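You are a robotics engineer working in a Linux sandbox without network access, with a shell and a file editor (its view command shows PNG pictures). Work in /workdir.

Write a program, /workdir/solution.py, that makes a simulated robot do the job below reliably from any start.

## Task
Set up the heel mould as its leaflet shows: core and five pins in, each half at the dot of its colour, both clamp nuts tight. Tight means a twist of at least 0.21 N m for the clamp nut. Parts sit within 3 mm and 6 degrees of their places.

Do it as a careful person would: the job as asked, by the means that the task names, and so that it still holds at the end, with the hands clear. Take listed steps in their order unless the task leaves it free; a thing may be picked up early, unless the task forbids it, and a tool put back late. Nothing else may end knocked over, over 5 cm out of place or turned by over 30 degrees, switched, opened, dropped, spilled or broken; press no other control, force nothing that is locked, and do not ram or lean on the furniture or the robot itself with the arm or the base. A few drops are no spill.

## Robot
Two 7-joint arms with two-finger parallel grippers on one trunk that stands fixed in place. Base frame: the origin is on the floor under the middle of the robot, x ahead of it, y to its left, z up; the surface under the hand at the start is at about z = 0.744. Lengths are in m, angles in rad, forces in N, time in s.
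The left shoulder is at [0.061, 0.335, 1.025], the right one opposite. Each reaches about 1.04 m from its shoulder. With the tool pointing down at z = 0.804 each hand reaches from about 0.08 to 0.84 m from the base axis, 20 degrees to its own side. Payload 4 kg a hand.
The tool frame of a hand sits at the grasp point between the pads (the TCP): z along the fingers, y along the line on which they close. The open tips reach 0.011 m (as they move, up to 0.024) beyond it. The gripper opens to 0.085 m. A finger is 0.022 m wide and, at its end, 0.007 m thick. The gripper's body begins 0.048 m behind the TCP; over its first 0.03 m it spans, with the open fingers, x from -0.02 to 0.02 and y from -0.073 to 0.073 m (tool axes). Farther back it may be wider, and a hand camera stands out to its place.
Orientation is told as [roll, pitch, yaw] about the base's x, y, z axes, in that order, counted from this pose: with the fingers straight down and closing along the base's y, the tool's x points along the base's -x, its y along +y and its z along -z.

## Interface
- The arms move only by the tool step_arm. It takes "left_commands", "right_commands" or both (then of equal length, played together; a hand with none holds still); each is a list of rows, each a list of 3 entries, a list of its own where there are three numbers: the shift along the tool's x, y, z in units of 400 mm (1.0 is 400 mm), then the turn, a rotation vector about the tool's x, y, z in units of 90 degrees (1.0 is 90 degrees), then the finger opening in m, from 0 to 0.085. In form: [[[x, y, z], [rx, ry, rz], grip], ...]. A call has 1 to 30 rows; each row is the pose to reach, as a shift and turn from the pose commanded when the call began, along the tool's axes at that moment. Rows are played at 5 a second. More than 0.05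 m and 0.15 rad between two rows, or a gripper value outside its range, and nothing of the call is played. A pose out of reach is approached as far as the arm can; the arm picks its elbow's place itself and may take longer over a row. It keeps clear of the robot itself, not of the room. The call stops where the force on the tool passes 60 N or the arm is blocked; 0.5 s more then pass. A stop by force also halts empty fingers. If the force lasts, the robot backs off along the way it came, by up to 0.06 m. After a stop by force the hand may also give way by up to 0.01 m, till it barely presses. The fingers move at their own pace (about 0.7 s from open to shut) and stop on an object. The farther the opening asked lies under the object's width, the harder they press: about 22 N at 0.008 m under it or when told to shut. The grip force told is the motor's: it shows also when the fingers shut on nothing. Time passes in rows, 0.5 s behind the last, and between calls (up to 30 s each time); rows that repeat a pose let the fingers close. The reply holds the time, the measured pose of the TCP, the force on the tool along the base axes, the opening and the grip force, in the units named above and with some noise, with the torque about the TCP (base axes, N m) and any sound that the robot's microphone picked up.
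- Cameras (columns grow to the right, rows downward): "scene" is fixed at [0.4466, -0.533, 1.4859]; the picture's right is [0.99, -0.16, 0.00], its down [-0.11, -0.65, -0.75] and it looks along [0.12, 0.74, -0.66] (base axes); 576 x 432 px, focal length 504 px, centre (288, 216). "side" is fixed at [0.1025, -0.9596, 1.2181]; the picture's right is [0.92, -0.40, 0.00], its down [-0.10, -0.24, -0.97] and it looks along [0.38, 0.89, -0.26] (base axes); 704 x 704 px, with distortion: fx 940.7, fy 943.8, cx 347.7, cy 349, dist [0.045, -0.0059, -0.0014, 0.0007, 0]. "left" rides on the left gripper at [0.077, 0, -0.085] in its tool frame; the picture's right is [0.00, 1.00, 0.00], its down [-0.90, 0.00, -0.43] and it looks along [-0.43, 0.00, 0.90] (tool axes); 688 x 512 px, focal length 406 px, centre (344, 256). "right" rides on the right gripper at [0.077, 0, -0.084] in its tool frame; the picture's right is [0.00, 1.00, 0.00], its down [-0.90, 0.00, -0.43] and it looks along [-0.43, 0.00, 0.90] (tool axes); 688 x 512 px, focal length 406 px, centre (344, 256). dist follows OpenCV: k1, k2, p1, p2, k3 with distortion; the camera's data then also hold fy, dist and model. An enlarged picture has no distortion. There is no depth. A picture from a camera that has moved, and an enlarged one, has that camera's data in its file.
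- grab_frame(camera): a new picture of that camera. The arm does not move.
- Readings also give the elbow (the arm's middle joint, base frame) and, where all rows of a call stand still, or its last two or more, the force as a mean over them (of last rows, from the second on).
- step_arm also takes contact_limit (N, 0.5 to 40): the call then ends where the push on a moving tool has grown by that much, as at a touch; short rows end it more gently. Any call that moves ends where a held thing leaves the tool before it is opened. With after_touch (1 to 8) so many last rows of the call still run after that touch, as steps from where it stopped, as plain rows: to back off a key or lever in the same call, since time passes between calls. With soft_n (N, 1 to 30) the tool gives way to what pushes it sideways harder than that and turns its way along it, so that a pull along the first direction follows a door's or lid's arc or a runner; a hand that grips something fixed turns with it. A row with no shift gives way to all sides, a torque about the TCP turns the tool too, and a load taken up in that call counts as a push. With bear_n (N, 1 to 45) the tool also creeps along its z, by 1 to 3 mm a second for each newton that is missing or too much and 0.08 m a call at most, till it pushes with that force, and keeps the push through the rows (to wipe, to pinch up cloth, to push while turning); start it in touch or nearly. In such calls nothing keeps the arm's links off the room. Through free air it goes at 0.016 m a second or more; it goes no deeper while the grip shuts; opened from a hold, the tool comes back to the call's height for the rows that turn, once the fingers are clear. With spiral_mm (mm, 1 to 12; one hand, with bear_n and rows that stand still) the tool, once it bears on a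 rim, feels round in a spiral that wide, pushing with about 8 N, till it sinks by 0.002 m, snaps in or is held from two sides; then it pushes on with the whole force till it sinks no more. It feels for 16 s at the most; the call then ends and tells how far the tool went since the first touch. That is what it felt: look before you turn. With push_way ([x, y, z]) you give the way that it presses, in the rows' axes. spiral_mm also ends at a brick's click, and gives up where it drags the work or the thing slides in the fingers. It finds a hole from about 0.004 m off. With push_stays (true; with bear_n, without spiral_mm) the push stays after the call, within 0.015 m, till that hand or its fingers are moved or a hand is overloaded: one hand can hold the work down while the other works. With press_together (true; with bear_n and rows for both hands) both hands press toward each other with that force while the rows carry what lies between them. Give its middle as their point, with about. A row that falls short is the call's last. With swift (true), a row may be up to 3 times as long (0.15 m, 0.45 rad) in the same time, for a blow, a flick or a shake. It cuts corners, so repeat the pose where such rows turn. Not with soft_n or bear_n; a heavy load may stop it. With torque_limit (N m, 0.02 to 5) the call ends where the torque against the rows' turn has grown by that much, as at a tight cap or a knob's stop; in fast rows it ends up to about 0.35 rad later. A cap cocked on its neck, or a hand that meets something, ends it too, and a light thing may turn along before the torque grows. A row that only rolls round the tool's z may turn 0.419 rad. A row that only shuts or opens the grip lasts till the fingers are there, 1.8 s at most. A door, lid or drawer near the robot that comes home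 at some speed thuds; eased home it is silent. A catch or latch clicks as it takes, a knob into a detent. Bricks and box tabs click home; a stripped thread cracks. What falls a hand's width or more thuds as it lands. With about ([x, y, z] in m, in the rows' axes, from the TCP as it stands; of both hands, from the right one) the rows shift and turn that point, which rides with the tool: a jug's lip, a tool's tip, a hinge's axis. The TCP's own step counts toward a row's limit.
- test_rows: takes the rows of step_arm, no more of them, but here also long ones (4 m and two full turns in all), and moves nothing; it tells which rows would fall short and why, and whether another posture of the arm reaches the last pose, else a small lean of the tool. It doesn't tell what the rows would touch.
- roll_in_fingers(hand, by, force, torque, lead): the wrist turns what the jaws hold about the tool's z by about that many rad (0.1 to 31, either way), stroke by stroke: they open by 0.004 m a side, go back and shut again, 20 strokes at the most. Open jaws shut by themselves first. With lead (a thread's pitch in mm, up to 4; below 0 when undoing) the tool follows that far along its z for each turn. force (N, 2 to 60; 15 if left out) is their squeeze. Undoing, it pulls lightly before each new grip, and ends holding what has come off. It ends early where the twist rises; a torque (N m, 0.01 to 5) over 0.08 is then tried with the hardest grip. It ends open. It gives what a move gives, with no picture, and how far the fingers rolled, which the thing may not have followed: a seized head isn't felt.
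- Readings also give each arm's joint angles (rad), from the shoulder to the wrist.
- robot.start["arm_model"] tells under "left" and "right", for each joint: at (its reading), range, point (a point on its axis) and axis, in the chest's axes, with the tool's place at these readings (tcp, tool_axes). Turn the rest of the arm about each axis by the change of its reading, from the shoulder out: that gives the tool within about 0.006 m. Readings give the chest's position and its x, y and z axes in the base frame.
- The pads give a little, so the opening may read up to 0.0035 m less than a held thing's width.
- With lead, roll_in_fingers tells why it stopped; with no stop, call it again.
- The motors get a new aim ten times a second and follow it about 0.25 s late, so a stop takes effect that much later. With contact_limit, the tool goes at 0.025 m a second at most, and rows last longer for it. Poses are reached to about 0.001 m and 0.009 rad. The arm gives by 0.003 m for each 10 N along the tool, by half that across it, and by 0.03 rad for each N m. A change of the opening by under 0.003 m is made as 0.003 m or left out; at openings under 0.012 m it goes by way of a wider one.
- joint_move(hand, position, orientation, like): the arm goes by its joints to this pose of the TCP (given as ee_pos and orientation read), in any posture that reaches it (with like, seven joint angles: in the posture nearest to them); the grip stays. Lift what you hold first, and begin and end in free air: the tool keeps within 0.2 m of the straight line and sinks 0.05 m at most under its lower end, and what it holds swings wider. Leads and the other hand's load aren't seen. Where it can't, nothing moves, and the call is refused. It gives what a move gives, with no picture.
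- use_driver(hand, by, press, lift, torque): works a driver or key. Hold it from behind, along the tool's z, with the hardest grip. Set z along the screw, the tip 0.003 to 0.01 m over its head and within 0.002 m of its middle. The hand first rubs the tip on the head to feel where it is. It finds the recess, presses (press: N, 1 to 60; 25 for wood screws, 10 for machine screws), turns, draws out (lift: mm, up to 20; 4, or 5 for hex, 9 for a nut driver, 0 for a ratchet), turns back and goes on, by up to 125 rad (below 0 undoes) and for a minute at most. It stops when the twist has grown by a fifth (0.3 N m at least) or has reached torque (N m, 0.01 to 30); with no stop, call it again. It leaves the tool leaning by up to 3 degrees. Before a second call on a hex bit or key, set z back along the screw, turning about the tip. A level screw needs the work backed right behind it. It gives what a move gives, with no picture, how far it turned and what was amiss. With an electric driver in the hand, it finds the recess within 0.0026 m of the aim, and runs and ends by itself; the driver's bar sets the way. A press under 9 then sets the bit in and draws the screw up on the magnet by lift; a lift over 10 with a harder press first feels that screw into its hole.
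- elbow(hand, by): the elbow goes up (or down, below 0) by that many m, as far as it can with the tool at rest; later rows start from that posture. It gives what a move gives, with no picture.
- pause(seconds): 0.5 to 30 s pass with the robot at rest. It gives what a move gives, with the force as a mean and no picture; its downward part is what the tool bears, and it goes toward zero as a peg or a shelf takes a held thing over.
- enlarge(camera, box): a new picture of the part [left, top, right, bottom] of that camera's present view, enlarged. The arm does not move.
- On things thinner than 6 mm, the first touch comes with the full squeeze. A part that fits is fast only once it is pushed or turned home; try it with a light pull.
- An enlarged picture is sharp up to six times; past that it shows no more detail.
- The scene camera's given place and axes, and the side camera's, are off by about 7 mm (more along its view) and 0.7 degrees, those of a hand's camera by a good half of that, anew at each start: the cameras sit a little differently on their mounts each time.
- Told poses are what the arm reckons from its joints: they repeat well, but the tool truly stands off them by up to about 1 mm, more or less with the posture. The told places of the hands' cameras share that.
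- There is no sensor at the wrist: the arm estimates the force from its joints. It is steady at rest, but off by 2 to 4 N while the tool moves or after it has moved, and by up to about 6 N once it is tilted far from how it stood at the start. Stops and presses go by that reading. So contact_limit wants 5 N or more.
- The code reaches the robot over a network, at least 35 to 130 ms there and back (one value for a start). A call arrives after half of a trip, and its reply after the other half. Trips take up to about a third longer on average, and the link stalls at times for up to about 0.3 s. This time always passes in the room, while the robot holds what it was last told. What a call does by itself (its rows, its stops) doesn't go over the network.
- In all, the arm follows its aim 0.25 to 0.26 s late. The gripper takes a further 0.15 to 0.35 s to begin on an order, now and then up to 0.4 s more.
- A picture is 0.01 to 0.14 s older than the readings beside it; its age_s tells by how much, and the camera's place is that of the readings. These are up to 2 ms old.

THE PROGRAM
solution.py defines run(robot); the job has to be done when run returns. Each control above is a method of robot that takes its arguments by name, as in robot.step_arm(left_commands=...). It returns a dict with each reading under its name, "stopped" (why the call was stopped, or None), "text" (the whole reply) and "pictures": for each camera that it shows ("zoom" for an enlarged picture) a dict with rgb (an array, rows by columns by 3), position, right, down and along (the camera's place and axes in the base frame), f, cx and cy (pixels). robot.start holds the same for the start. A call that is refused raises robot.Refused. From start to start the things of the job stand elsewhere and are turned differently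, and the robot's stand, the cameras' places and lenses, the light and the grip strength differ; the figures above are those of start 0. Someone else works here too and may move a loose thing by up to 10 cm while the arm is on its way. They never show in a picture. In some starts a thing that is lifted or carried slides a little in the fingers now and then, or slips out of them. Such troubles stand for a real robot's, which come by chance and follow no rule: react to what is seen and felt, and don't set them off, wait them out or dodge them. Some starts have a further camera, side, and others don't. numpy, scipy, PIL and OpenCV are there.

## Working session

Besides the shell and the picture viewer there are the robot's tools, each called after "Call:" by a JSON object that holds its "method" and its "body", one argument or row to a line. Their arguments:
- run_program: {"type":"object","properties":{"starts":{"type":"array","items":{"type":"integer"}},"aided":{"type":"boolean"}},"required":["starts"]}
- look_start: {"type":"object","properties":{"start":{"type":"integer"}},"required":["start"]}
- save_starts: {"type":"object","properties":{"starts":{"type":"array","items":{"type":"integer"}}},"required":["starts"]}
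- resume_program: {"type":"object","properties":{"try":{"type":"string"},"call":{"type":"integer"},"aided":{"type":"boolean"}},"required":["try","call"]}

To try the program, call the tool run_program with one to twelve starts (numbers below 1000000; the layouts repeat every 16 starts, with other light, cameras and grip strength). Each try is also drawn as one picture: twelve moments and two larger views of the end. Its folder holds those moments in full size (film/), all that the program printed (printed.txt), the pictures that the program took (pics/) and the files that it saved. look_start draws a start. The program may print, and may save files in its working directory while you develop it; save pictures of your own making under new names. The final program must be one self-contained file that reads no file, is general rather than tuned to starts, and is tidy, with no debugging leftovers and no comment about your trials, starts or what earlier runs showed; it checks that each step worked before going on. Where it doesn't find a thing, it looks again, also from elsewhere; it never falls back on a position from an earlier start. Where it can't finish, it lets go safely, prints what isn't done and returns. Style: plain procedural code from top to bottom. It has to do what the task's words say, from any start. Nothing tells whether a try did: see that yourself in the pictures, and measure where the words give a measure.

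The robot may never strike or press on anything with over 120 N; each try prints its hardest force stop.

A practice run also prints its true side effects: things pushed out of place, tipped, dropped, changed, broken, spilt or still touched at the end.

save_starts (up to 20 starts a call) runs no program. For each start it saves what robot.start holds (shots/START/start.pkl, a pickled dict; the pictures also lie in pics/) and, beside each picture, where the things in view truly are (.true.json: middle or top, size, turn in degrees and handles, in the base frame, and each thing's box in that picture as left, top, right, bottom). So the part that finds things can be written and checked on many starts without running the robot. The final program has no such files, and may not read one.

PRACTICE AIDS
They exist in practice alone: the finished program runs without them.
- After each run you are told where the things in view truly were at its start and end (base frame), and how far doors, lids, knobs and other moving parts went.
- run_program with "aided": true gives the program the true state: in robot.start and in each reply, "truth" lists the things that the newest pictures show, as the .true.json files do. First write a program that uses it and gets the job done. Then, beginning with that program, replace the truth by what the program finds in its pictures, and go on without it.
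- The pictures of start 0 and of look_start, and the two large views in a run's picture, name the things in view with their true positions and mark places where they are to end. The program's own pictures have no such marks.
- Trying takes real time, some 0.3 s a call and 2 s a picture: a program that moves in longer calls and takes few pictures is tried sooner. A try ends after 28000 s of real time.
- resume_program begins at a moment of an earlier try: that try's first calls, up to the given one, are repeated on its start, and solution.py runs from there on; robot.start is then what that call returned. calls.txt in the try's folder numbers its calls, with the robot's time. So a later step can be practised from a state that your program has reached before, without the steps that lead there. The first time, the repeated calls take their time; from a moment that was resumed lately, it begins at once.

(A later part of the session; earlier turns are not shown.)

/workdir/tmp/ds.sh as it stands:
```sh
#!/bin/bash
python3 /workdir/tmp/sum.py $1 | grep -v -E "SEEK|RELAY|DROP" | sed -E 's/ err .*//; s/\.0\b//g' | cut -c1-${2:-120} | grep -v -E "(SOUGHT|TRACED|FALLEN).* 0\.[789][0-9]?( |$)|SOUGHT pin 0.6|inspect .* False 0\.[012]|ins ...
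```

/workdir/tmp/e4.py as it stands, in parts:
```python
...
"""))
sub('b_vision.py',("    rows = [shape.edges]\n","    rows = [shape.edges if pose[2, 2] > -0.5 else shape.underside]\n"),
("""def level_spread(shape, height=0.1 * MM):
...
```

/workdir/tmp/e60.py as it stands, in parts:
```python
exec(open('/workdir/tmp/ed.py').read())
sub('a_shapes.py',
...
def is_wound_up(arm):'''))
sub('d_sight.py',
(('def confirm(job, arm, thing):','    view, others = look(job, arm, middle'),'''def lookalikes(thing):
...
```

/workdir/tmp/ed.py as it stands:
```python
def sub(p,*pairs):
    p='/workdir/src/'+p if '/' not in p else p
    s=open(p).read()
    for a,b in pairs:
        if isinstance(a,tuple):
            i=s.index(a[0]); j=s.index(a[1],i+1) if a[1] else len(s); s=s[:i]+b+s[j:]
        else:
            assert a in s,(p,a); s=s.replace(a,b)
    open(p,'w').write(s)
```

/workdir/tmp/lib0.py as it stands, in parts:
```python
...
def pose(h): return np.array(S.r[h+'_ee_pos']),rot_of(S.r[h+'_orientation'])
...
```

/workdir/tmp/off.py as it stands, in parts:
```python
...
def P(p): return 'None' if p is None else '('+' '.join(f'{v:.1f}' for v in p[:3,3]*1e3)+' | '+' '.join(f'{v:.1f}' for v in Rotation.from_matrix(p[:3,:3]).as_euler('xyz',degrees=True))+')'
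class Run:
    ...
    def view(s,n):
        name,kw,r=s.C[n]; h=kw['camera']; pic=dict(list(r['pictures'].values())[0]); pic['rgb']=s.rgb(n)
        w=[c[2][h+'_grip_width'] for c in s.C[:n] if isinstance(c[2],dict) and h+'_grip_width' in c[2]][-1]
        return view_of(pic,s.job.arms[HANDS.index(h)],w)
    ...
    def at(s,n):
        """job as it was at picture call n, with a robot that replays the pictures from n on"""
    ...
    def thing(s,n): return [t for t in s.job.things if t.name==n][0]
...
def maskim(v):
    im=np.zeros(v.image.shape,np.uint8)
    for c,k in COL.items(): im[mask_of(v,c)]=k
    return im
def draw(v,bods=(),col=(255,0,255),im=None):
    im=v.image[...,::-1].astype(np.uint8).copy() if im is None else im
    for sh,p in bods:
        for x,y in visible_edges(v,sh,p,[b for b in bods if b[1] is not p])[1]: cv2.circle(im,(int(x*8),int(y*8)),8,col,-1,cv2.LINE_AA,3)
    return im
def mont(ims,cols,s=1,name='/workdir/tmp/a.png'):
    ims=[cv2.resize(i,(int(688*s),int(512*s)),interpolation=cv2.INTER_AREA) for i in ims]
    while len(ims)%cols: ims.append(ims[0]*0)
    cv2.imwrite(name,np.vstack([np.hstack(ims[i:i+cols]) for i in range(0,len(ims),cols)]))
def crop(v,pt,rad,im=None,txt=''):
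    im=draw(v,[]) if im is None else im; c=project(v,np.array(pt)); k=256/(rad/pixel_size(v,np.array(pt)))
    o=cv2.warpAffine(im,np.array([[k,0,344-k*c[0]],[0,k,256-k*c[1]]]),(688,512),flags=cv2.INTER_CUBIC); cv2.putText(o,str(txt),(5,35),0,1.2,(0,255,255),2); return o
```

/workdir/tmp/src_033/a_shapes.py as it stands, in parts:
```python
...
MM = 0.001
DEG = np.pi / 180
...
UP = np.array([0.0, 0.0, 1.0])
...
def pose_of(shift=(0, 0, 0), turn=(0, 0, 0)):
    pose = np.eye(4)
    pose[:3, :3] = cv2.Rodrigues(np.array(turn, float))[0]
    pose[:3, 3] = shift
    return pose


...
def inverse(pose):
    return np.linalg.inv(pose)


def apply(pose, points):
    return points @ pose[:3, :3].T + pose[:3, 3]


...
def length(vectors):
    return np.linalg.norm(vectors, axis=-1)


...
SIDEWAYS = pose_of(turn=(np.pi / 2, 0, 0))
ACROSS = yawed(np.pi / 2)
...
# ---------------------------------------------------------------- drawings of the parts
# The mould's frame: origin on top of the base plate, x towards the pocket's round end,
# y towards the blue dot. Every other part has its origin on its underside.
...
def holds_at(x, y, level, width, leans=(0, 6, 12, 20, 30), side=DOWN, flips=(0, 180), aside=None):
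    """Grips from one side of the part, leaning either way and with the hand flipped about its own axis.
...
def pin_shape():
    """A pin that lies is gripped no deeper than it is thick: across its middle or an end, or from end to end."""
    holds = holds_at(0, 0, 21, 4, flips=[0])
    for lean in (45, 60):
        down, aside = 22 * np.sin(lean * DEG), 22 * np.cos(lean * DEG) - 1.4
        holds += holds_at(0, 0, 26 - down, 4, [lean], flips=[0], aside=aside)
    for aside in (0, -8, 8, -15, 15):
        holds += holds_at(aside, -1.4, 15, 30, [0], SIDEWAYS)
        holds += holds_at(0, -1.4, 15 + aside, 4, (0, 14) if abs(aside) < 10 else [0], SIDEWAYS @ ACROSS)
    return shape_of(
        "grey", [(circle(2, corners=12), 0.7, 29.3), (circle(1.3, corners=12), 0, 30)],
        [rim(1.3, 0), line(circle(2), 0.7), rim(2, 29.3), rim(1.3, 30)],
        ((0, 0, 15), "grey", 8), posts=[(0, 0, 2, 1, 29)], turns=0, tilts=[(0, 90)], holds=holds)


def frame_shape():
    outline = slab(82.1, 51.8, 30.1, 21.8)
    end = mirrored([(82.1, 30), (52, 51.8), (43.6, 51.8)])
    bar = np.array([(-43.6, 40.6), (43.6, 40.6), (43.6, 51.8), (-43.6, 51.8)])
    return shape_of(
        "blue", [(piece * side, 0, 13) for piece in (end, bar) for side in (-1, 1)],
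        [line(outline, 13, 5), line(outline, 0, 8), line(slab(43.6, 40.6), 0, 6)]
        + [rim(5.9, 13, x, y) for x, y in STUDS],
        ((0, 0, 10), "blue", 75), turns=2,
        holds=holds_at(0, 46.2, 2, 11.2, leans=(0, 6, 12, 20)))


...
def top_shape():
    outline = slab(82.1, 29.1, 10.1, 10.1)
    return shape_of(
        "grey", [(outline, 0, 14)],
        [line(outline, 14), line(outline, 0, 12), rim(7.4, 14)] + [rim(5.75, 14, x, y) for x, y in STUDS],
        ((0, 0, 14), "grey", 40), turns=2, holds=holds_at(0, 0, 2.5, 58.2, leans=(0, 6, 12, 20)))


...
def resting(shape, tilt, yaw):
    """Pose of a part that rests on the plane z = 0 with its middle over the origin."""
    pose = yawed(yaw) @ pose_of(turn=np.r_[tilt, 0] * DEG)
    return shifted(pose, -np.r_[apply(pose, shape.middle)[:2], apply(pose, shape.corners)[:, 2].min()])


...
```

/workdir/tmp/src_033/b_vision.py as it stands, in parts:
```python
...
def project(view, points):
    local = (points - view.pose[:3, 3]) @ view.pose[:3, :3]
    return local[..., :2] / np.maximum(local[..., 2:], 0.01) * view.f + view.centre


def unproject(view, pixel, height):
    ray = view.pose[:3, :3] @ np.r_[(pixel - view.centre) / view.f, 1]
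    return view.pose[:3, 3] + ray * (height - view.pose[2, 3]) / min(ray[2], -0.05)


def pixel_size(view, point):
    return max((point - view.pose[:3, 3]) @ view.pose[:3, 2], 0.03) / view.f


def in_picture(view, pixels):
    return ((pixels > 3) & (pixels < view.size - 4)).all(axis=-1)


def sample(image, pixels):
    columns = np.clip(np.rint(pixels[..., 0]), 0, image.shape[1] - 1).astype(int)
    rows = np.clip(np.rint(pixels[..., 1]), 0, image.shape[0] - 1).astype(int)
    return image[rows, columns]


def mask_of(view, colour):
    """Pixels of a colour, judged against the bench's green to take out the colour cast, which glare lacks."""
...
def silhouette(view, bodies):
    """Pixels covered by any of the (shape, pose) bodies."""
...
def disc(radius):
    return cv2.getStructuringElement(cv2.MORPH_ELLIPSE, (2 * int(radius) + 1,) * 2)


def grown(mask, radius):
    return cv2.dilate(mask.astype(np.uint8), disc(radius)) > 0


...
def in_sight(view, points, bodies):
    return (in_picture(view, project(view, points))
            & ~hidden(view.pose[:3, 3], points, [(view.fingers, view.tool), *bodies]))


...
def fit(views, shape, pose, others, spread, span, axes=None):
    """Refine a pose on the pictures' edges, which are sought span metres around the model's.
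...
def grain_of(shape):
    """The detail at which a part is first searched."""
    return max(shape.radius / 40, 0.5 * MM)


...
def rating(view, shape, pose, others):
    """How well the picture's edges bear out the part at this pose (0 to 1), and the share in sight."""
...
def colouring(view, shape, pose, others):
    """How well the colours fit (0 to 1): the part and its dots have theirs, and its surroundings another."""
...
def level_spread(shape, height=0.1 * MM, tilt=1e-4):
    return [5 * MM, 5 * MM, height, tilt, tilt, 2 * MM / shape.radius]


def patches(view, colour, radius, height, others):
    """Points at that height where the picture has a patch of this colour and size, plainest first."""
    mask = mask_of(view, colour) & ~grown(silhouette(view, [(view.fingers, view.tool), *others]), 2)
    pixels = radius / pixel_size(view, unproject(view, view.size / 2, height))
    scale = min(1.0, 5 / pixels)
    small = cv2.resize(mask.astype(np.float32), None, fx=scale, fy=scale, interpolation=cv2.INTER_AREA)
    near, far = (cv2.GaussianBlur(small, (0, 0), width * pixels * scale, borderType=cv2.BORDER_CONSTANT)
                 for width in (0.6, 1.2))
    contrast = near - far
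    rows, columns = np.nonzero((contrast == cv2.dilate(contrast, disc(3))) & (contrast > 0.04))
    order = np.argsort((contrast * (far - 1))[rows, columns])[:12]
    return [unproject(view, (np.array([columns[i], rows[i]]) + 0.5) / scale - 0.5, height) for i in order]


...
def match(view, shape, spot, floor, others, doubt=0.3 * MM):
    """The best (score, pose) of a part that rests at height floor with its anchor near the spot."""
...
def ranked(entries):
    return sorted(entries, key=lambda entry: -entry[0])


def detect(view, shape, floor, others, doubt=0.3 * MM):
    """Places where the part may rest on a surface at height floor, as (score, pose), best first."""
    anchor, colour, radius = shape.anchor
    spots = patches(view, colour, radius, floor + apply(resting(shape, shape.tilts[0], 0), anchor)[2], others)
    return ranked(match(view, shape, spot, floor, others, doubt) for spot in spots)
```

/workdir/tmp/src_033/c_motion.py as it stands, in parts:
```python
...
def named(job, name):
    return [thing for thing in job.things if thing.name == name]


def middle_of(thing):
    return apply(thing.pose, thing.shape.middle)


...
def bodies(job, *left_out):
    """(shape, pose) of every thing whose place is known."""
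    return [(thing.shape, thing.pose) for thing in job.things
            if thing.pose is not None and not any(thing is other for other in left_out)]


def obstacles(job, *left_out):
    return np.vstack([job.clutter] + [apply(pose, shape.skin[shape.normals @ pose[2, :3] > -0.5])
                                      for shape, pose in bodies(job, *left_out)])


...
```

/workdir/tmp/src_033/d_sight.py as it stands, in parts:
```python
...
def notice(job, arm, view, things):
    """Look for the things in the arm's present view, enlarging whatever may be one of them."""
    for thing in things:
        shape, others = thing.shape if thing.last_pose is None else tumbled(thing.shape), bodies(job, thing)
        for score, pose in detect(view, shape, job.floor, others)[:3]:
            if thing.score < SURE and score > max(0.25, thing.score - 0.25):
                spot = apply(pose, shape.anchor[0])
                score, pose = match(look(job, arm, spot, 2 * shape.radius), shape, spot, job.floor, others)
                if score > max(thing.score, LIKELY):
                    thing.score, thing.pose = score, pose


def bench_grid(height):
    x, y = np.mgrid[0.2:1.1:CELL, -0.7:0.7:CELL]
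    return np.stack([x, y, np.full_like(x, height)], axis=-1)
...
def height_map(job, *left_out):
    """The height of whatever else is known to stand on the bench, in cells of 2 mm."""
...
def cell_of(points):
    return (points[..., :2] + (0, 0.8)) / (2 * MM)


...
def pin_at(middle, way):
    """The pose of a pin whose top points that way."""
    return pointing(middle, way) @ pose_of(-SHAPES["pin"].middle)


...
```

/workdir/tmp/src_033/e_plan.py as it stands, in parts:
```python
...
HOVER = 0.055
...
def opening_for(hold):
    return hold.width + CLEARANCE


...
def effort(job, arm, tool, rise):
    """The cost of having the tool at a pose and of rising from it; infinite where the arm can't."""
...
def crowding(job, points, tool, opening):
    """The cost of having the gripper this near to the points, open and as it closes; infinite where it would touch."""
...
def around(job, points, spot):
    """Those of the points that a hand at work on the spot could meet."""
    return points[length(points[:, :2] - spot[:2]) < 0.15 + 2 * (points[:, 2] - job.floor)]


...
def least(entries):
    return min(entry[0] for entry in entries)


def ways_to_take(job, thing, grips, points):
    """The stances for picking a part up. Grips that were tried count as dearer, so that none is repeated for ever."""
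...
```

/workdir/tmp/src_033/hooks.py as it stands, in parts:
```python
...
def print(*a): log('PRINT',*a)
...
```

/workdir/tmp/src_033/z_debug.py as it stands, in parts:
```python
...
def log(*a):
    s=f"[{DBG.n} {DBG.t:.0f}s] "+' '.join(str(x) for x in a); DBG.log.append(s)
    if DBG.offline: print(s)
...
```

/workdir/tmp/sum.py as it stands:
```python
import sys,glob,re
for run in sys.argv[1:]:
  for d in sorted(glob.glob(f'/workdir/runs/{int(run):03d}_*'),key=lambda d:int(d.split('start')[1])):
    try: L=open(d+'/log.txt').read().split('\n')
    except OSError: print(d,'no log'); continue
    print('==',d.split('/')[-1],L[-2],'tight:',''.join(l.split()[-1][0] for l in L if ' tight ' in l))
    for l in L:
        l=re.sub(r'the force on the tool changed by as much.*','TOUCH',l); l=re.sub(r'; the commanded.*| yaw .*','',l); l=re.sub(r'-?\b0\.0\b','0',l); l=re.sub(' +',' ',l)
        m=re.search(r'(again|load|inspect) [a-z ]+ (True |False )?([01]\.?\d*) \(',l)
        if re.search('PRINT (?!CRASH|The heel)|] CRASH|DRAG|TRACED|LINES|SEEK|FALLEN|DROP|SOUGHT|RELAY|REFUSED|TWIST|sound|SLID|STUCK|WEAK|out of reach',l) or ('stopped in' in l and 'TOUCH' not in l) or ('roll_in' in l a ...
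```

```bash
cd /workdir && ls -d runs/033*; ls runs/033_start42 runs/033_start45 2>&1 | head -20; tmp/ds.sh 33 150 2>/dev/null | grep -v -E "inspect pin True|joint 6" | head -90; tail -qn2 runs/033*/log.txt | grep PRINT
```

```text
runs/033_start34
runs/033_start38
runs/033_start39
runs/033_start40
runs/033_start41
runs/033_start42
runs/033_start43
runs/033_start44
runs/033_start45
runs/033_start46
runs/033_start47
runs/033_start53
runs/033_start42:
job.pkl
map.png
pics
printed.txt
solution.py

runs/033_start45:
job.pkl
map.png
pics
printed.txt
solution.py
== 033_start34 [582 1278s] cpu 129 tight: FFTT
== 033_start38 [897 1816s] cpu 201 tight: FFTT
   [143 218s] < step_arm stopped in row 8 (left hand): the held thing left the tool
   [143 218s] PRINT Setback: the core slipped out of the fingers.
   [240 344s] FALLEN core 0.58 [580. 115. 771.] [578. 120. 781.]
   [255 376s] FALLEN core 0.58 [556. 86. 856.] [578. 120. 781.]
   [255 376s] SOUGHT core 0.58 (587.6 129.2 780.9 | 90 -1.9 -32.7)
   [369 556s] load pin 0.83 (3.3 0.6 0.3 | 0.9 -7.6 0.7) SLID
   [389 613s] < step_arm heard: thud / stopped in row 4 (left hand): the held thing left the tool
   [389 613s] PRINT Setback: the pin slipped out of the fingers.
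   [606 971s] load pin 0.86 (1.7 0.3 -1.2 | 0.7 -5.5 0.4) SLID
   [658 1072s] STUCK (-0.2 0 2.3 | 0.3 -0.3 -0.2) [-0.1, -0.4, 1.1]
   [675 1101s] < step_arm stopped in row 4 (left hand): the held thing left the tool
   [675 1101s] PRINT Setback: the blue half slipped out of the fingers.
   [810 1475s] load clamp nut 0.91 (0.3 -0.2 -0.6 | 0 -0.2 -5.2) SLID
   [831 1627s] < elbow left hand out of reach, approached as far as the arm can: row 1 | None
== 033_start39 [571 1205s] cpu 119 tight: TT
   [155 209s] load core 0.65 (-2.1 0.1 1.8 | -0.2 0.1 0.2) SLID
   [157 216s] STUCK (2.3 0.6 10.2 | -0.1 0 0) [0.8, -1.3, 0.4]
   [194 267s] STUCK (0 -0.1 2.9 | 0.1 -0.2 -0.1) [-3.2, -4.5, 5.3]
   [228 307s] STUCK (0.4 -0.3 2.4 | 0.1 0 0) [-3.3, -2.2, 5.4]
   [316 428s] STUCK (-0.4 0.4 2.1 | 0.3 0.1 0.1) [-0.1, 1.1, 5.5]
   [563 1195s] < roll_in_fingers fingers rolled: 2.793 / strokes: 3 / stopped: it turns too hard, or the strokes slip, at about 0.33 N m | it turns to
== 033_start40 [546 1192s] cpu 123 tight: TFTT
   [321 446s] again red half 0.3 ()
   [321 446s] PRINT Setback: the red half isn't where it was.
   [369 523s] again top plate 0.67 (0.7 -0.2 -0.1 | 0 0 0.2)
   [373 532s] < step_arm heard: thud / stopped in row 6 (left hand): the held thing left the tool
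   [373 532s] PRINT Setback: the top plate slipped out of the fingers.
   [519 1132s] < roll_in_fingers fingers rolled: 2.339 / strokes: 3 / stopped: it turns too hard, or the strokes slip, at about 0.28 N m | it turns to
== 033_start41 [581 1319s] cpu 134 tight: FTTT
   [238 343s] < step_arm stopped in row 4 (left hand): the held thing left the tool
   [238 343s] PRINT Setback: the pin slipped out of the fingers.
   [513 948s] load clamp nut 0.92 (-0.2 0.6 -0.7 | 0 -0.1 5.9) SLID
/workdir/runs/033_start42 no log
== 033_start43 [624 1333s] cpu 141 tight: TFTT
   [153 178s] WEAK sprue bush 0
   [329 419s] STUCK (-0.6 0.2 2 | 0.2 0 0.2) [-2.7, 1.1, 6.1]
   [464 667s] load top plate 0.95 (0.8 0.4 3.4 | -0.1 -1.5 0.3) SLID
== 033_start44 [577 1230s] cpu 125 tight: TFTT
/workdir/runs/033_start45 no log
== 033_start46 [567 1250s] cpu 132 tight: FTTT
   [136 196s] again core 0.05 ()
   [136 196s] PRINT Setback: the core isn't where it was.
== 033_start47 [586 1247s] cpu 132 tight: FFTT
   [169 232s] STUCK (0.6 -0.2 2.5 | 0.3 -0.1 0.2) [0.1, -0.4, 3.1]
== 033_start53 [540 1237s] cpu 126 tight: FFTFTT
[582 1278s] PRINT The heel mould is set up.
[897 1816s] PRINT The heel mould is set up.
[571 1205s] PRINT The heel mould is set up.
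[546 1192s] PRINT The heel mould is set up.
[581 1319s] PRINT The heel mould is set up.
[624 1333s] PRINT The heel mould is set up.
[577 1230s] PRINT The heel mould is set up.
[567 1250s] PRINT The heel mould is set up.
[586 1247s] PRINT The heel mould is set up.
[540 1237s] PRINT The heel mould is set up.
```

```bash
cd /workdir && for s in 42 45 43; do d=runs/033_start$s; echo "== $s"; cat $d/printed.txt | head; ls $d/pics | wc -l; ls -t --full-time $d/pics | head -4; ls --full-time $d; done; df -h /workdir /tmp; du -sh runs; free -m
```

```text
== 42
280
total 58764
-rw-r--r-- 1 agent agent    194 1970-01-01 00:00:00.000000000 +0000 000_left.json
-rw-r--r-- 1 agent agent 436825 1970-01-01 00:00:00.000000000 +0000 000_left.png
-rw-r--r-- 1 agent agent    197 1970-01-01 00:00:00.000000000 +0000 000_right.json
total 1060
-rw-r--r-- 1 agent agent 673066 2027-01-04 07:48:38.723920130 +0000 job.pkl
-rw-r--r-- 1 agent agent 291833 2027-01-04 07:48:38.721059984 +0000 map.png
drwxr-xr-x 2 agent agent  12288 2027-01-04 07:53:53.113019821 +0000 pics
-rw-r--r-- 1 agent agent      0 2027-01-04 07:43:51.300474082 +0000 printed.txt
-rw-r--r-- 1 agent agent  99461 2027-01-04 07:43:50.939141463 +0000 solution.py
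== 45
232
total 60276
-rw-r--r-- 1 agent agent    194 1970-01-01 00:00:00.000000000 +0000 000_left.json
-rw-r--r-- 1 agent agent 519655 1970-01-01 00:00:00.000000000 +0000 000_left.png
-rw-r--r-- 1 agent agent    197 1970-01-01 00:00:00.000000000 +0000 000_right.json
total 1100
-rw-r--r-- 1 agent agent 705034 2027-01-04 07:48:14.157059086 +0000 job.pkl
-rw-r--r-- 1 agent agent 299895 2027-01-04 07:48:14.153059086 +0000 map.png
drwxr-xr-x 2 agent agent  12288 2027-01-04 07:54:04.249327007 +0000 pics
-rw-r--r-- 1 agent agent      0 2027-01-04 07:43:54.419824456 +0000 printed.txt
-rw-r--r-- 1 agent agent  99461 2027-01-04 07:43:53.994867631 +0000 solution.py
== 43
440
total 110388
-rw-r--r-- 1 agent agent    193 1970-01-01 00:00:00.000000000 +0000 000_left.json
-rw-r--r-- 1 agent agent 475341 1970-01-01 00:00:00.000000000 +0000 000_left.png
-rw-r--r-- 1 agent agent    198 1970-01-01 00:00:00.000000000 +0000 000_right.json
total 5736
-rw-r--r-- 1 agent agent 2493260 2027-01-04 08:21:31.713132096 +0000 calls.pkl
-rw-r--r-- 1 agent agent   12960 1970-01-01 00:00:00.000000000 +0000 calls.txt
drwxr-xr-x 2 agent agent    4096 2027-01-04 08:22:00.609133152 +0000 film
-rw-r--r-- 1 agent agent 1495228 1970-01-01 00:00:00.000000000 +0000 film.png
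-rw-r--r-- 1 agent agent  657606 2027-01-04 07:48:52.341060482 +0000 job.pkl
-rw-r--r-- 1 agent agent   13092 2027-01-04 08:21:31.683638532 +0000 log.txt
-rw-r--r-- 1 agent agent  287143 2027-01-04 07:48:52.337060482 +0000 map.png
drwxr-xr-x 2 agent agent   20480 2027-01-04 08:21:27.989131959 +0000 pics
-rw-r--r-- 1 agent agent       0 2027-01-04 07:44:19.893996017 +0000 printed.txt
-rw-r--r-- 1 agent agent   99461 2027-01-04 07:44:19.540555608 +0000 solution.py
-rw-r--r-- 1 agent agent  765897 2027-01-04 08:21:31.721132096 +0000 states.pkl
Filesystem      Size  Used Avail Use% Mounted on
/dev/vda        252G   13G   69G  16% /
/dev/vda        252G   13G   69G  16% /
9.9G	runs
               total        used        free      shared  buff/cache   available
Mem:            3984         393        3588          13         254        3591
Swap:              0           0           0
```

```bash
cd /workdir && export OMP_NUM_THREADS=1 OPENBLAS_NUM_THREADS=1; grep -n -E "bush|visit" runs/033_start43/log.txt | cut -c1-170; cat > tmp/t53.py <<'E'
exec(open('/workdir/tmp/off.py').read())
r=Run(33,43); ims=[]; p=np.array([0.738,-0.421,0.755])
for n in sorted(r.frames+r.zooms):
    if 30<n<155 or 465<n<500:
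        v=r.view(n)
        if in_picture(v,project(v,p)):
            j=r.at(n); t=r.thing('sprue bush'); d=detect(v,t.shape,j.floor,bodies(j,t)) if n in r.frames else [match(v,t.shape,p,j.floor,bodies(j,t))]
            print(n,n in r.frames,[(round(s,2),P(q)) for s,q in d[:3]]); ims.append(crop(v,p,0.06,txt=n))
mont(ims[:9],3,0.5)
E
python3 tmp/t53.py
```

```text
3:[64 93s]  visit 0
4:[79 107s]  visit 1
5:[90 116s]  visit 2
6:[103 133s]  visit 3
7:[122 153s]  visit 4
8:[132 159s]  visit 5
9:[139 164s]  visit 6
10:[153 178s]  visit 7
17:[153 178s] bush stand 0.9 (775.1 -266.3 742.6 | -0.0 0.0 85.1) err [1.1 0.7 0.6] tilt 0 yaw -95.0
19:[153 178s] sprue bush 0.0 None 
27:[153 178s] WEAK sprue bush 0.0
33:[175 215s]  visit 5
119:[470 678s]  SEEK sprue bush False
121:[480 696s]  SOUGHT sprue bush 0.88 (738.3 -419.7 742.2 | 0.0 -0.0 -0.0) err [0.3 1.3 0. ] tilt 0 yaw -138.0
122:[480 696s] PLAN sprue bush right final 0.026000000000000002 (738.3 -419.7 780.8 | -0.0 -0.0 45.0) (630.0 -144.3 832.1 | 0.0 0.0 70.4)
123:[486 711s]  again sprue bush 0.93 (-0.2 -1.3 -0.0 | 0.0 -0.0 0.0) err [ 1.   0.3 -0. ] tilt 0 yaw -138.0
125:[495 722s]  load sprue bush 0.93 (1.0 0.3 -0.0 | 0.2 0.2 0.0)  err [ 0.7 -0.5 -0.4] tilt 0 yaw -112.0
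128:[504 732s]  inspect sprue bush True 0.93 (-0.9 0.3 -0.1 | 0.1 0.1 0.0) err [ 0.3  0.5 -0.3] tilt 0 yaw -113.0
45 True [(np.float64(0.52), '(1341.1 -360.1 747.2 | 0.0 61.0 -167.8)'), (np.float64(0.33), '(829.1 -434.4 747.2 | -0.0 61.0 133.8)'), (np.float64(0.28), '(655.5 -420.5 755.4 | 0.0 90.0 0.0)')]
48 True [(np.float64(0.43), '(438.0 51.5 747.2 | -0.0 61.0 -55.7)'), (np.float64(0.14), '(770.3 -272.2 747.2 | 0.0 61.0 -4.8)'), (np.float64(0.12), '(770.2 -272.6 747.2 | -0.0 61.0 -8.4)')]
64 True [(np.float64(0.55), '(832.4 -428.8 747.2 | -0.0 61.0 -95.2)'), (np.float64(0.54), '(592.6 -408.2 747.2 | 0.0 61.0 -94.4)'), (np.float64(0.53), '(784.0 -424.6 747.2 | 0.0 61.0 -95.0)')]
66 False [(np.float64(0.48), '(738.6 -420.4 742.4 | -0.0 0.0 -0.0)')]
68 False [(np.float64(0.45), '(738.9 -420.2 742.4 | -0.0 -0.0 0.0)')]
74 False [(np.float64(0.78), '(738.7 -420.1 742.2 | -0.0 -0.0 -0.0)')]
79 True [(np.float64(0.55), '(688.6 -414.7 747.2 | -0.0 61.0 -95.5)'), (np.float64(0.53), '(628.4 -409.5 747.2 | -0.0 61.0 -94.9)'), (np.float64(0.51), '(674.5 -413.5 747.2 | -0.0 61.0 -95.1)')]
85 False [(np.float64(0.53), '(738.6 -420.1 742.3 | -0.0 -0.0 0.0)')]
90 True [(np.float64(0.36), '(435.5 -435.7 755.4 | -178.5 90.0 -90.6)'), (np.float64(0.34), '(369.9 -392.1 747.2 | 0.0 61.0 -62.7)'), (np.float64(0.34), '(452.8 -437.3 755.4 | -177.8 90.0 -89.8)')]
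91 False [(np.float64(0.59), '(739.0 -421.0 742.4 | 0.0 -0.0 -0.0)')]
92 False [(np.float64(0.59), '(743.0 -422.3 768.0 | 180.0 -0.0 180.0)')]
103 True [(np.float64(0.4), '(434.1 -398.5 747.2 | 0.0 61.0 -77.4)'), (np.float64(0.39), '(938.1 -468.9 755.4 | 0.0 90.0 83.3)'), (np.float64(0.38), '(500.9 -443.5 747.2 | 0.0 61.0 53.6)')]
104 False [(np.float64(0.57), '(739.4 -421.1 742.4 | -0.0 -0.0 0.0)')]
105 False [(np.float64(0.62), '(739.4 -421.1 742.4 | 0.0 -0.0 -0.0)')]
106 False [(np.float64(0.68), '(739.4 -421.2 742.4 | -0.0 -0.0 0.0)')]
110 False [(np.float64(0.97), '(739.5 -421.2 742.3 | -0.0 -0.0 0.0)')]
469 False [(0.0, 'None')]
479 True [(np.float64(0.77), '(738.3 -419.2 742.4 | -0.0 0.0 -0.0)'), (np.float64(0.34), '(695.8 -502.4 747.2 | 0.0 61.0 103.9)'), (np.float64(0.29), '(813.3 -430.2 755.4 | -130.7 90.0 0.0)')]
480 False [(np.float64(0.88), '(738.3 -419.7 742.2 | 0.0 -0.0 0.0)')]
486 False [(np.float64(0.93), '(739.1 -420.6 742.1 | 0.0 -0.0 0.0)')]
492 False [(np.float64(0.13), '(708.2 -412.2 755.4 | -36.4 90.0 0.0)')]
```

View /workdir/tmp/a.png

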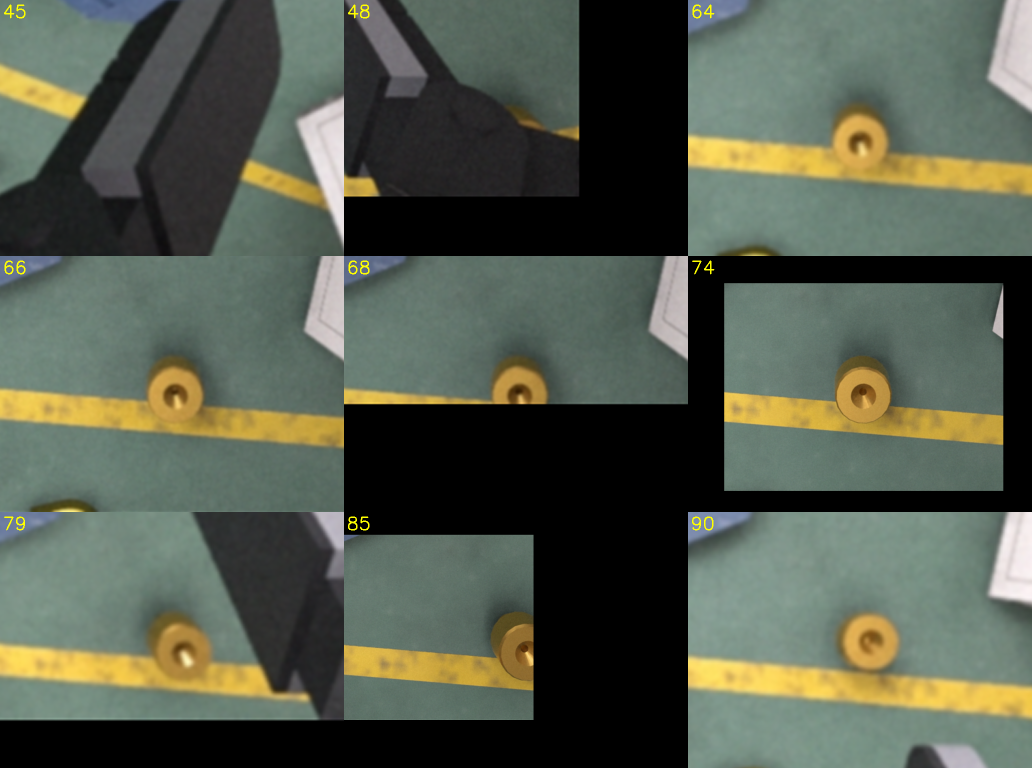

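```bash
cd /workdir && export OMP_NUM_THREADS=1 OPENBLAS_NUM_THREADS=1; cat > tmp/t53.py <<'E'
exec(open('/workdir/tmp/off.py').read())
r=Run(33,43); ims=[]; p=np.array([0.7387,-0.4203,0.758]); tp=pose_of((0.7387,-0.4203,0.7423))
for n in (64,79,90,103):
    v=r.view(n); j=r.at(n); t=r.thing('sprue bush'); o=bodies(j,t); d=detect(v,t.shape,j.floor,o)
    print(n,'core',P(r.thing('core').pose),round(r.thing('core').score,2),'patch dist',[round(length(s-p)*1e3) for s in patches(v,'brass',.013,j.floor+.016,o)])
    q=fit([v],t.shape,tp,[],level_spread(t.shape),.0015)
    print('   true',np.array(rating(v,t.shape,q,[])),round(colouring(v,t.shape,q,[]),2),' best',np.array(rating(v,t.shape,d[0][1],o)),round(colouring(v,t.shape,d[0][1],o),2),[round(float(s),2) for s,_ in d])
    if n in(64,79): ims+=[crop(v,p+(0.03,0,0),0.07,draw(v,[(t.shape,x[1]) for x in d[:3]]),n),crop(v,p+(0.03,0,0),0.07,maskim(v))]
mont(ims,2,0.7)
E
python3 tmp/t53.py
```

```text
64 core None 0.0 patch dist [287, 278, 112, 136, 451, 460, 482, 69, 92, 61, 533, 4]
   true [0.618 1.   ] 0.82  best [0.617 1.   ] 0.92 [0.57, 0.55, 0.54, 0.51, 0.51, 0.48, 0.48, 0.33, 0.31, 0.29, 0.29, 0.23]
79 core None 0.0 patch dist [456, 260, 551, 20, 234, 131, 159, 71, 100, 51, 173]
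   true [0.872 0.528] 0.82  best [0.592 1.   ] 0.92 [0.55, 0.53, 0.51, 0.51, 0.5, 0.48, 0.48, 0.47, 0.46, 0.37, 0.12]
90 core (441.4 45.9 742.5 | 0.0 0.0 -20.6) 0.67 patch dist [460, 207, 260, 157, 429, 307, 219, 341, 400, 369, 185, 281]
   true [0.591 1.   ] 0.95  best [0.484 1.   ] 0.75 [0.36, 0.34, 0.34, 0.33, 0.32, 0.31, 0.31, 0.3, 0.3, 0.3, 0.29, 0.2]
103 core (441.4 45.9 742.5 | 0.0 0.0 -20.6) 0.67 patch dist [205, 462, 350, 295, 412, 144, 209, 180, 235, 101, 384, 261]
   true [0.719 1.   ] 0.98  best [0.448 1.   ] 0.89 [0.4, 0.39, 0.38, 0.35, 0.34, 0.34, 0.34, 0.34, 0.34, 0.33, 0.33, 0.33]
```

View /workdir/tmp/a.png

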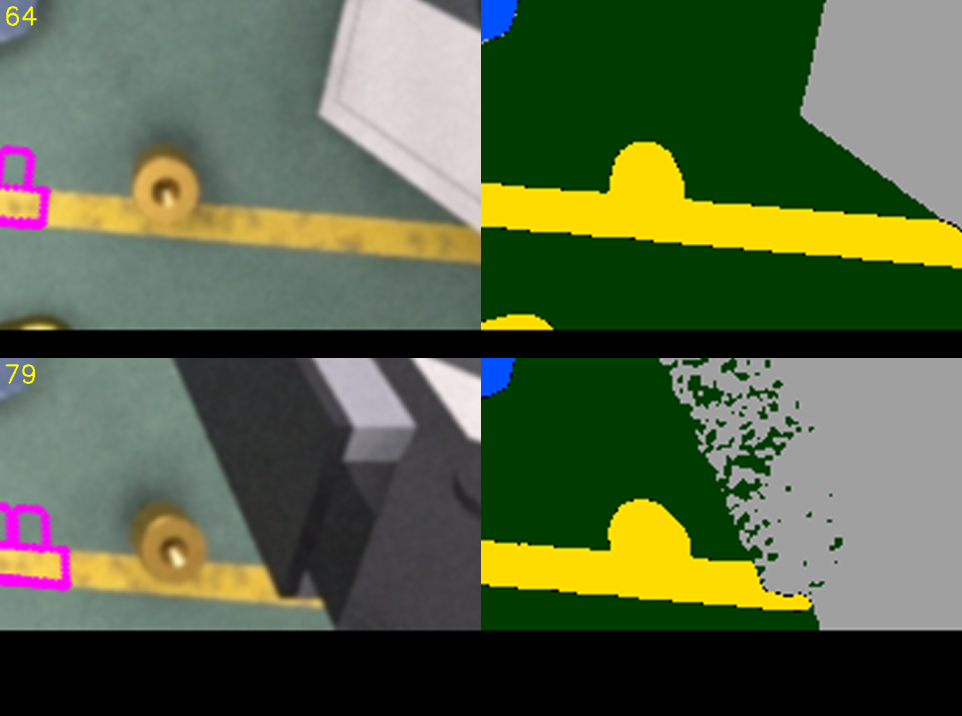

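```bash
cd /workdir && export OMP_NUM_THREADS=1 OPENBLAS_NUM_THREADS=1; cat > tmp/t54.py <<'E'
exec(open('/workdir/tmp/off.py').read())
import collections,re
def patches2(view, colour, radius, height, others, width, mix):
    mask = mask_of(view, colour) & ~grown(silhouette(view, [(view.fingers, view.tool), *others]), 2)
    pixels = radius / pixel_size(view, unproject(view, view.size / 2, height))
    scale = min(1.0, 5 / pixels)
    small = cv2.resize(mask.astype(np.float32), None, fx=scale, fy=scale, interpolation=cv2.INTER_AREA)
    near, far = (cv2.GaussianBlur(small, (0, 0), w * pixels * scale, borderType=cv2.BORDER_CONSTANT) for w in (0.6, 1.2))
    contrast = near - far
    mid=cv2.GaussianBlur(small, (0, 0), width * pixels * scale, borderType=cv2.BORDER_CONSTANT)
    xx,xy,yy=(cv2.Sobel(mid,-1,2-k,k) for k in range(3))
    roundness=1-np.minimum(np.hypot(xx-yy,2*xy)/(abs(xx+yy)+1e-6),1)
    rows, columns = np.nonzero((contrast == cv2.dilate(contrast, disc(3))) & (contrast > 0.04))
    order = np.argsort((contrast * (far - 1)*(mix+roundness))[rows, columns])[:12]
    return [unproject(view, (np.array([columns[i], rows[i]]) + 0.5) / scale - 0.5, height) for i in order]
M={'old':patches,'a':lambda *a:patches2(*a,0.6,0.3),'b':lambda *a:patches2(*a,1.2,0.3),'c':lambda *a:patches2(*a,0.6,0.1),'d':lambda *a:patches2(*a,0.85,0.1)}
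R=collections.defaultdict(list)
for d in sorted(glob.glob('runs/03[013]*/states.pkl')):
    run,st=int(d[5:8]),int(d.split('start')[1].split('/')[0]); r=Run(run,st); T=[(t.name,t.shape,t.pose) for t in r.job.things if t.name not in('pin','base plate')]
    ns=[int(x) for x in re.findall(r'\[(\d+) \d+s\]  visit',open(r.d+'/log.txt').read())][:8]
    for n in ns:
        v=r.view(n); j=r.at(n)
        for name,sh,p in T:
            if p is None: p=pose_of((0.7387,-0.4203,0.7423))
            a=apply(p,sh.anchor[0][None])
            if not in_sight(v,apply(p,sh.corners),[]).all(): continue
            h=j.floor+apply(resting(sh,sh.tilts[0],0),sh.anchor[0])[2]
            for k,f in M.items():
                ds=[length((s-a[0])[:2])<max(0.4*sh.anchor[2]+3*grain_of(sh),0.01)*1.2 for s in f(v,sh.anchor[1],sh.anchor[2],h,[(j.base.shape,j.base.pose)])]
                R[name,k].append(ds.index(True) if True in ds else 99)
for name in dict.fromkeys(k[0] for k in R): print(f'{name:12s}',len(R[name,'old']),' | '.join(f"{k} top3 {np.mean(np.array(R[name,k])<3):.2f} in {np.mean(np.array(R[name,k])<99):.2f}" for k in M))
E
time python3 tmp/t54.py
```

```text
pin rack     81 old top3 0.99 in 0.99 | a top3 0.99 in 0.99 | b top3 0.99 in 0.99 | c top3 0.99 in 0.99 | d top3 0.99 in 0.99
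bush stand   98 old top3 1.00 in 1.00 | a top3 1.00 in 1.00 | b top3 1.00 in 1.00 | c top3 1.00 in 1.00 | d top3 1.00 in 1.00
clamp nut    175 old top3 1.00 in 1.00 | a top3 1.00 in 1.00 | b top3 1.00 in 1.00 | c top3 0.99 in 1.00 | d top3 1.00 in 1.00
sprue bush   79 old top3 0.85 in 0.92 | a top3 0.91 in 1.00 | b top3 0.85 in 1.00 | c top3 0.91 in 1.00 | d top3 0.87 in 1.00
chase frame  59 old top3 0.44 in 0.44 | a top3 0.44 in 0.44 | b top3 0.44 in 0.44 | c top3 0.44 in 0.44 | d top3 0.44 in 0.44
red half     67 old top3 0.99 in 1.00 | a top3 1.00 in 1.00 | b top3 1.00 in 1.00 | c top3 1.00 in 1.00 | d top3 1.00 in 1.00
blue half    54 old top3 1.00 in 1.00 | a top3 1.00 in 1.00 | b top3 1.00 in 1.00 | c top3 1.00 in 1.00 | d top3 1.00 in 1.00
core         80 old top3 0.60 in 0.95 | a top3 0.68 in 0.95 | b top3 0.75 in 0.95 | c top3 0.65 in 0.95 | d top3 0.70 in 0.95
top plate    36 old top3 0.03 in 0.03 | a top3 0.00 in 0.03 | b top3 0.03 in 0.03 | c top3 0.00 in 0.03 | d top3 0.00 in 0.03
real	0m22.033s
user	0m21.142s
sys	0m0.828s
```

```bash
cd /workdir && export OMP_NUM_THREADS=1 OPENBLAS_NUM_THREADS=1; cat > tmp/e61.py <<'E'
exec(open('/workdir/tmp/ed.py').read())
sub('b_vision.py',
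('''of this colour and size, plainest first."""''','''of this colour and size; stripes come last."""'''),
('''    rows, columns = np.nonzero((contrast == cv2''','''    xx, xy, yy = (cv2.Sobel(near, cv2.CV_32F, 2 - order, order) for order in range(3))
    striped = np.minimum(np.hypot(xx - yy, 2 * xy) / (abs(xx + yy) + 1e-6), 1)
    rows, columns = np.nonzero((contrast == cv2'''),
('np.argsort((contrast * (far - 1))[rows, columns])','np.argsort(-(contrast * (1 - far) * (1.3 - striped))[rows, columns])'))
sub('d_sight.py',
('''                    thing.score, thing.pose = score, pose


def bench_grid''','''                    thing.score, thing.pose = score, pose
    view.responses.clear()


def bench_grid'''))
E
python3 tmp/e61.py; cat > tmp/t55.py <<'E'
exec(open('/workdir/tmp/off.py').read())
import collections,re
R=collections.defaultdict(list)
def alt(sh,rad): return Record(**{**vars(sh),'anchor':(sh.anchor[0],sh.anchor[1],rad*MM)})
for d in sorted(glob.glob('runs/03[13]*/states.pkl')):
    run,st=int(d[5:8]),int(d.split('start')[1].split('/')[0]); r=Run(run,st); T=[(t.name,t.shape,t.pose) for t in r.job.things if t.name in sys.argv[1:2]]
    ns=[int(x) for x in re.findall(r'\[(\d+) \d+s\]  visit',open(r.d+'/log.txt').read())][:8]
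    for n in ns:
        v=r.view(n); j=r.at(n); o=[(j.base.shape,j.base.pose)]
        for name,sh,p in T:
            a=apply(p,sh.anchor[0])
            if in_sight(v,apply(p,sh.corners),[]).mean()<.9: continue
            for rad in map(int,sys.argv[2:]):
                s=alt(sh,rad)
                dp=min([length((q-a)[:2]) for q in patches(v,s.anchor[1],s.anchor[2],a[2],o)]+[1])
                dd=min([length((q[:3,3]-a)[:2]) for sc,q in detect(v,s,j.floor,o)[:3] if sc>.25]+[1])
                R[name,rad].append((dp,dd))
for k,x in R.items(): x=np.array(x)*1e3; print(k,len(x),'patch',np.percentile(x[:,0],[10,50,90]).round(),'det<4',(x[:,1]<4).mean().round(2),'<22',(x[:,1]<22).mean().round(2))
E
(python3 tmp/t55.py 'top plate' 40 50 60 70 & python3 tmp/t55.py 'chase frame' 75 85 95; wait)
```

```text
('chase frame', 75) 48 patch [41. 45. 52.] det<4 0.73 <22 0.88
('chase frame', 85) 48 patch [25. 32. 38.] det<4 1.0 <22 1.0
('chase frame', 95) 48 patch [ 5. 12. 19.] det<4 1.0 <22 1.0
('top plate', 40) 26 patch [31. 34. 37.] det<4 0.38 <22 1.0
('top plate', 50) 26 patch [ 4. 11. 18.] det<4 1.0 <22 1.0
('top plate', 60) 26 patch [1. 5. 9.] det<4 1.0 <22 1.0
('top plate', 70) 26 patch [ 3.  6. 11.] det<4 1.0 <22 1.0
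```

```bash
cd /workdir && export OMP_NUM_THREADS=1 OPENBLAS_NUM_THREADS=1; sed -i 's/((0, 0, 14), "grey", 40)/((0, 0, 14), "grey", 52)/; s/((0, 0, 10), "blue", 75)/((0, 0, 10), "blue", 90)/' src/a_shapes.py; ( (python3 tmp/t55.py 'pin rack' 55 65; python3 tmp/t55.py 'core' 15 18; python3 tmp/t55.py 'red half' 4;  python3 tmp/t55.py 'bush stand' 22 ) & (python3 tmp/t55.py 'sprue bush' 13 15; python3 tmp/t55.py 'blue half' 4; python3 tmp/t55.py 'clamp nut' 14); wait)
```

```text
('pin rack', 55) 60 patch [ 3. 10. 16.] det<4 0.98 <22 1.0
('pin rack', 65) 60 patch [ 3.  6. 11.] det<4 0.98 <22 1.0
('core', 15) 65 patch [1. 3. 6.] det<4 0.89 <22 0.94
('core', 18) 65 patch [1. 3. 5.] det<4 0.91 <22 0.94
('red half', 4) 54 patch [0. 1. 2.] det<4 0.0 <22 0.0
('blue half', 4) 46 patch [0. 1. 2.] det<4 0.0 <22 0.0
('bush stand', 22) 71 patch [1. 2. 3.] det<4 1.0 <22 1.0
('clamp nut', 14) 131 patch [1. 1. 3.] det<4 1.0 <22 1.0Traceback (most recent call last):
  File "/workdir/tmp/t55.py", line 11, in <module>
    a=apply(p,sh.anchor[0])
  File "<string>", line 59, in apply
TypeError: 'NoneType' object is not subscriptable
```

```bash
cd /workdir && export OMP_NUM_THREADS=1 OPENBLAS_NUM_THREADS=1; sed -i 's/            a=apply(p,sh.anchor\[0\])/            p=pose_of((0.7387,-0.4203,0.7423)) if p is None else p; a=apply(p,sh.anchor[0])/; s/length((q\[:3,3\]-a)/length((apply(q,sh.anchor[0])-a)/' tmp/t55.py; ( (python3 tmp/t55.py 'red half' 4; python3 tmp/t55.py 'blue half' 4 ) & (python3 tmp/t55.py 'sprue bush' 13 16); wait)
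```

```text
('red half', 4) 54 patch [0. 1. 2.] det<4 1.0 <22 1.0
('blue half', 4) 46 patch [0. 1. 2.] det<4 1.0 <22 1.0
('sprue bush', 13) 60 patch [1. 2. 4.] det<4 0.83 <22 0.95
('sprue bush', 16) 60 patch [1. 2. 4.] det<4 0.83 <22 0.95
```

```bash
cd /workdir && export OMP_NUM_THREADS=1 OPENBLAS_NUM_THREADS=1; cat > tmp/t56.py <<'E'
exec(open('/workdir/tmp/off.py').read())
def pinches(job,pin):
    middle=middle_of(pin); points=around(job,obstacles(job,pin),middle); way=pin.pose[:3,2]; out=[]
    for along,turn in product((0,-8,8),range(-70,71,10)):
        a=np.arctan2(way[1],way[0])+turn*DEG; w=4+min(30*abs(np.sin(turn*DEG)),22*abs(np.tan(turn*DEG)))
        for arm,hold in product(job.arms,holds_at(0,0,-1.4,w,(0,14,30))):
            tool=pose_of(middle+along*MM*way,a*UP)@hold.tool; c=effort(job,arm,tool,HOVER)
            if c<np.inf: out.append((c+crowding(job,points,tool,opening_for(hold))+abs(turn)/20,turn,along))
    return ranked(out)[-1] if out else None
for d in sys.argv[1:]:
    run,st=map(int,d.split(':')); r=Run(run,st); j=r.job; j.rack=r.thing('pin rack'); pin=named(j,'pin')[2]; rng=np.random.default_rng(st)
    H=height_map(j,pin); pts=obstacles(j,pin); grips=list(product(j.arms,pin.shape.holds)); rk=(inverse(j.base.pose)@j.rack.pose)[:3,3]; k=0
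    while k<16:
        x=rk[0]+rng.uniform(-.08,.08); y=rng.uniform(.078,.17); a=rng.uniform(0,3.14)
        m=apply(j.base.pose,np.array([x,y,-.0202])); w=j.base.pose[:3,:3]@(np.cos(a),np.sin(a),0)
        if sample(H,cell_of(m+np.linspace(-.016,.016,9)[:,None]*w)).max()>j.floor+.002: continue
        pin.pose=pin_at(m,w); k+=1
        if least(ways_to_take(j,pin,grips,pts))==np.inf: print(st,round(x*1e3),round(y*1e3),round(a/DEG),'rack y',round(apply(inverse(j.rack.pose),m)[1]*1e3),pinches(j,pin),flush=True)
E
(timeout 560 python3 tmp/t56.py 31:21 33:34 33:43 > tmp/o0.txt 2>&1 &  timeout 560 python3 tmp/t56.py 31:19 33:41 33:47 > tmp/o1.txt 2>&1; wait); cat tmp/o0.txt tmp/o1.txt
```

```text
21 -135 136 176 rack y -18 (np.float64(inf), 70, 8)
21 -81 88 172 rack y 31 (np.float64(inf), 70, 8)
21 -105 79 35 rack y 39 (np.float64(inf), 70, 8)
21 -85 153 47 rack y -34 (np.float64(2.2405576161692884), 0, 8)
21 -95 159 102 rack y -40 (np.float64(1.8423370279636024), 0, 8)
21 -92 85 32 rack y 34 (np.float64(inf), 70, 8)
34 -11 97 59 rack y 28 (np.float64(3.046888134065951), 30, -8)
19 -115 87 12 rack y 22 (np.float64(inf), 70, 8)
19 -105 83 15 rack y 27 (np.float64(inf), 70, 8)
41 -10 92 50 rack y 34 (np.float64(inf), 70, 8)
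41 11 99 29 rack y 31 (np.float64(5.519026800048448), 70, -8)
41 8 91 142 rack y 38 (np.float64(4.370273144644265), -40, 8)
41 -44 87 176 rack y 33 (np.float64(inf), 70, 8)
47 -65 87 170 rack y 31 (np.float64(inf), 70, 8)
47 -91 83 5 rack y 27 (np.float64(inf), 70, 8)
47 20 119 172 rack y 25 (np.float64(4.954262903269095), -50, -8)
```

```bash
cd /workdir && export OMP_NUM_THREADS=1 OPENBLAS_NUM_THREADS=1; cat > tmp/e62.py <<'E'
exec(open('/workdir/tmp/ed.py').read())
sub('a_shapes.py',
('''(0, 14) if abs(aside) < 10 else [0], SIDEWAYS @ ACROSS)
''','''(0, 14, 28) if abs(aside) < 10 else [0], SIDEWAYS @ ACROSS)
    for aside in (4, -1):
        holds += holds_at(0, -1.4, 15, 30, (7, 14), SIDEWAYS, aside=aside)
'''))
E
python3 tmp/e62.py; time (timeout 560 python3 tmp/t56.py 31:21 33:34 33:43 > tmp/o0.txt 2>&1 &  timeout 560 python3 tmp/t56.py 31:19 33:41 33:47 > tmp/o1.txt 2>&1; wait); cat tmp/o0.txt tmp/o1.txt
```

```text
21 -81 88 172 rack y 31 (np.float64(inf), 70, 8)
21 -105 79 35 rack y 39 (np.float64(inf), 70, 8)
21 -92 85 32 rack y 34 (np.float64(inf), 70, 8)
34 -11 97 59 rack y 28 (np.float64(3.046888134065951), 30, -8)
19 -115 87 12 rack y 22 (np.float64(inf), 70, 8)
19 -105 83 15 rack y 27 (np.float64(inf), 70, 8)
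41 -10 92 50 rack y 34 (np.float64(inf), 70, 8)
41 8 91 142 rack y 38 (np.float64(4.370273144644265), -40, 8)
41 -44 87 176 rack y 33 (np.float64(inf), 70, 8)
47 -65 87 170 rack y 31 (np.float64(inf), 70, 8)
47 -91 83 5 rack y 27 (np.float64(inf), 70, 8)
47 20 119 172 rack y 25 (np.float64(4.954262903269095), -50, -8)
real	3m24.191s
user	6m40.551s
sys	0m0.156s
```

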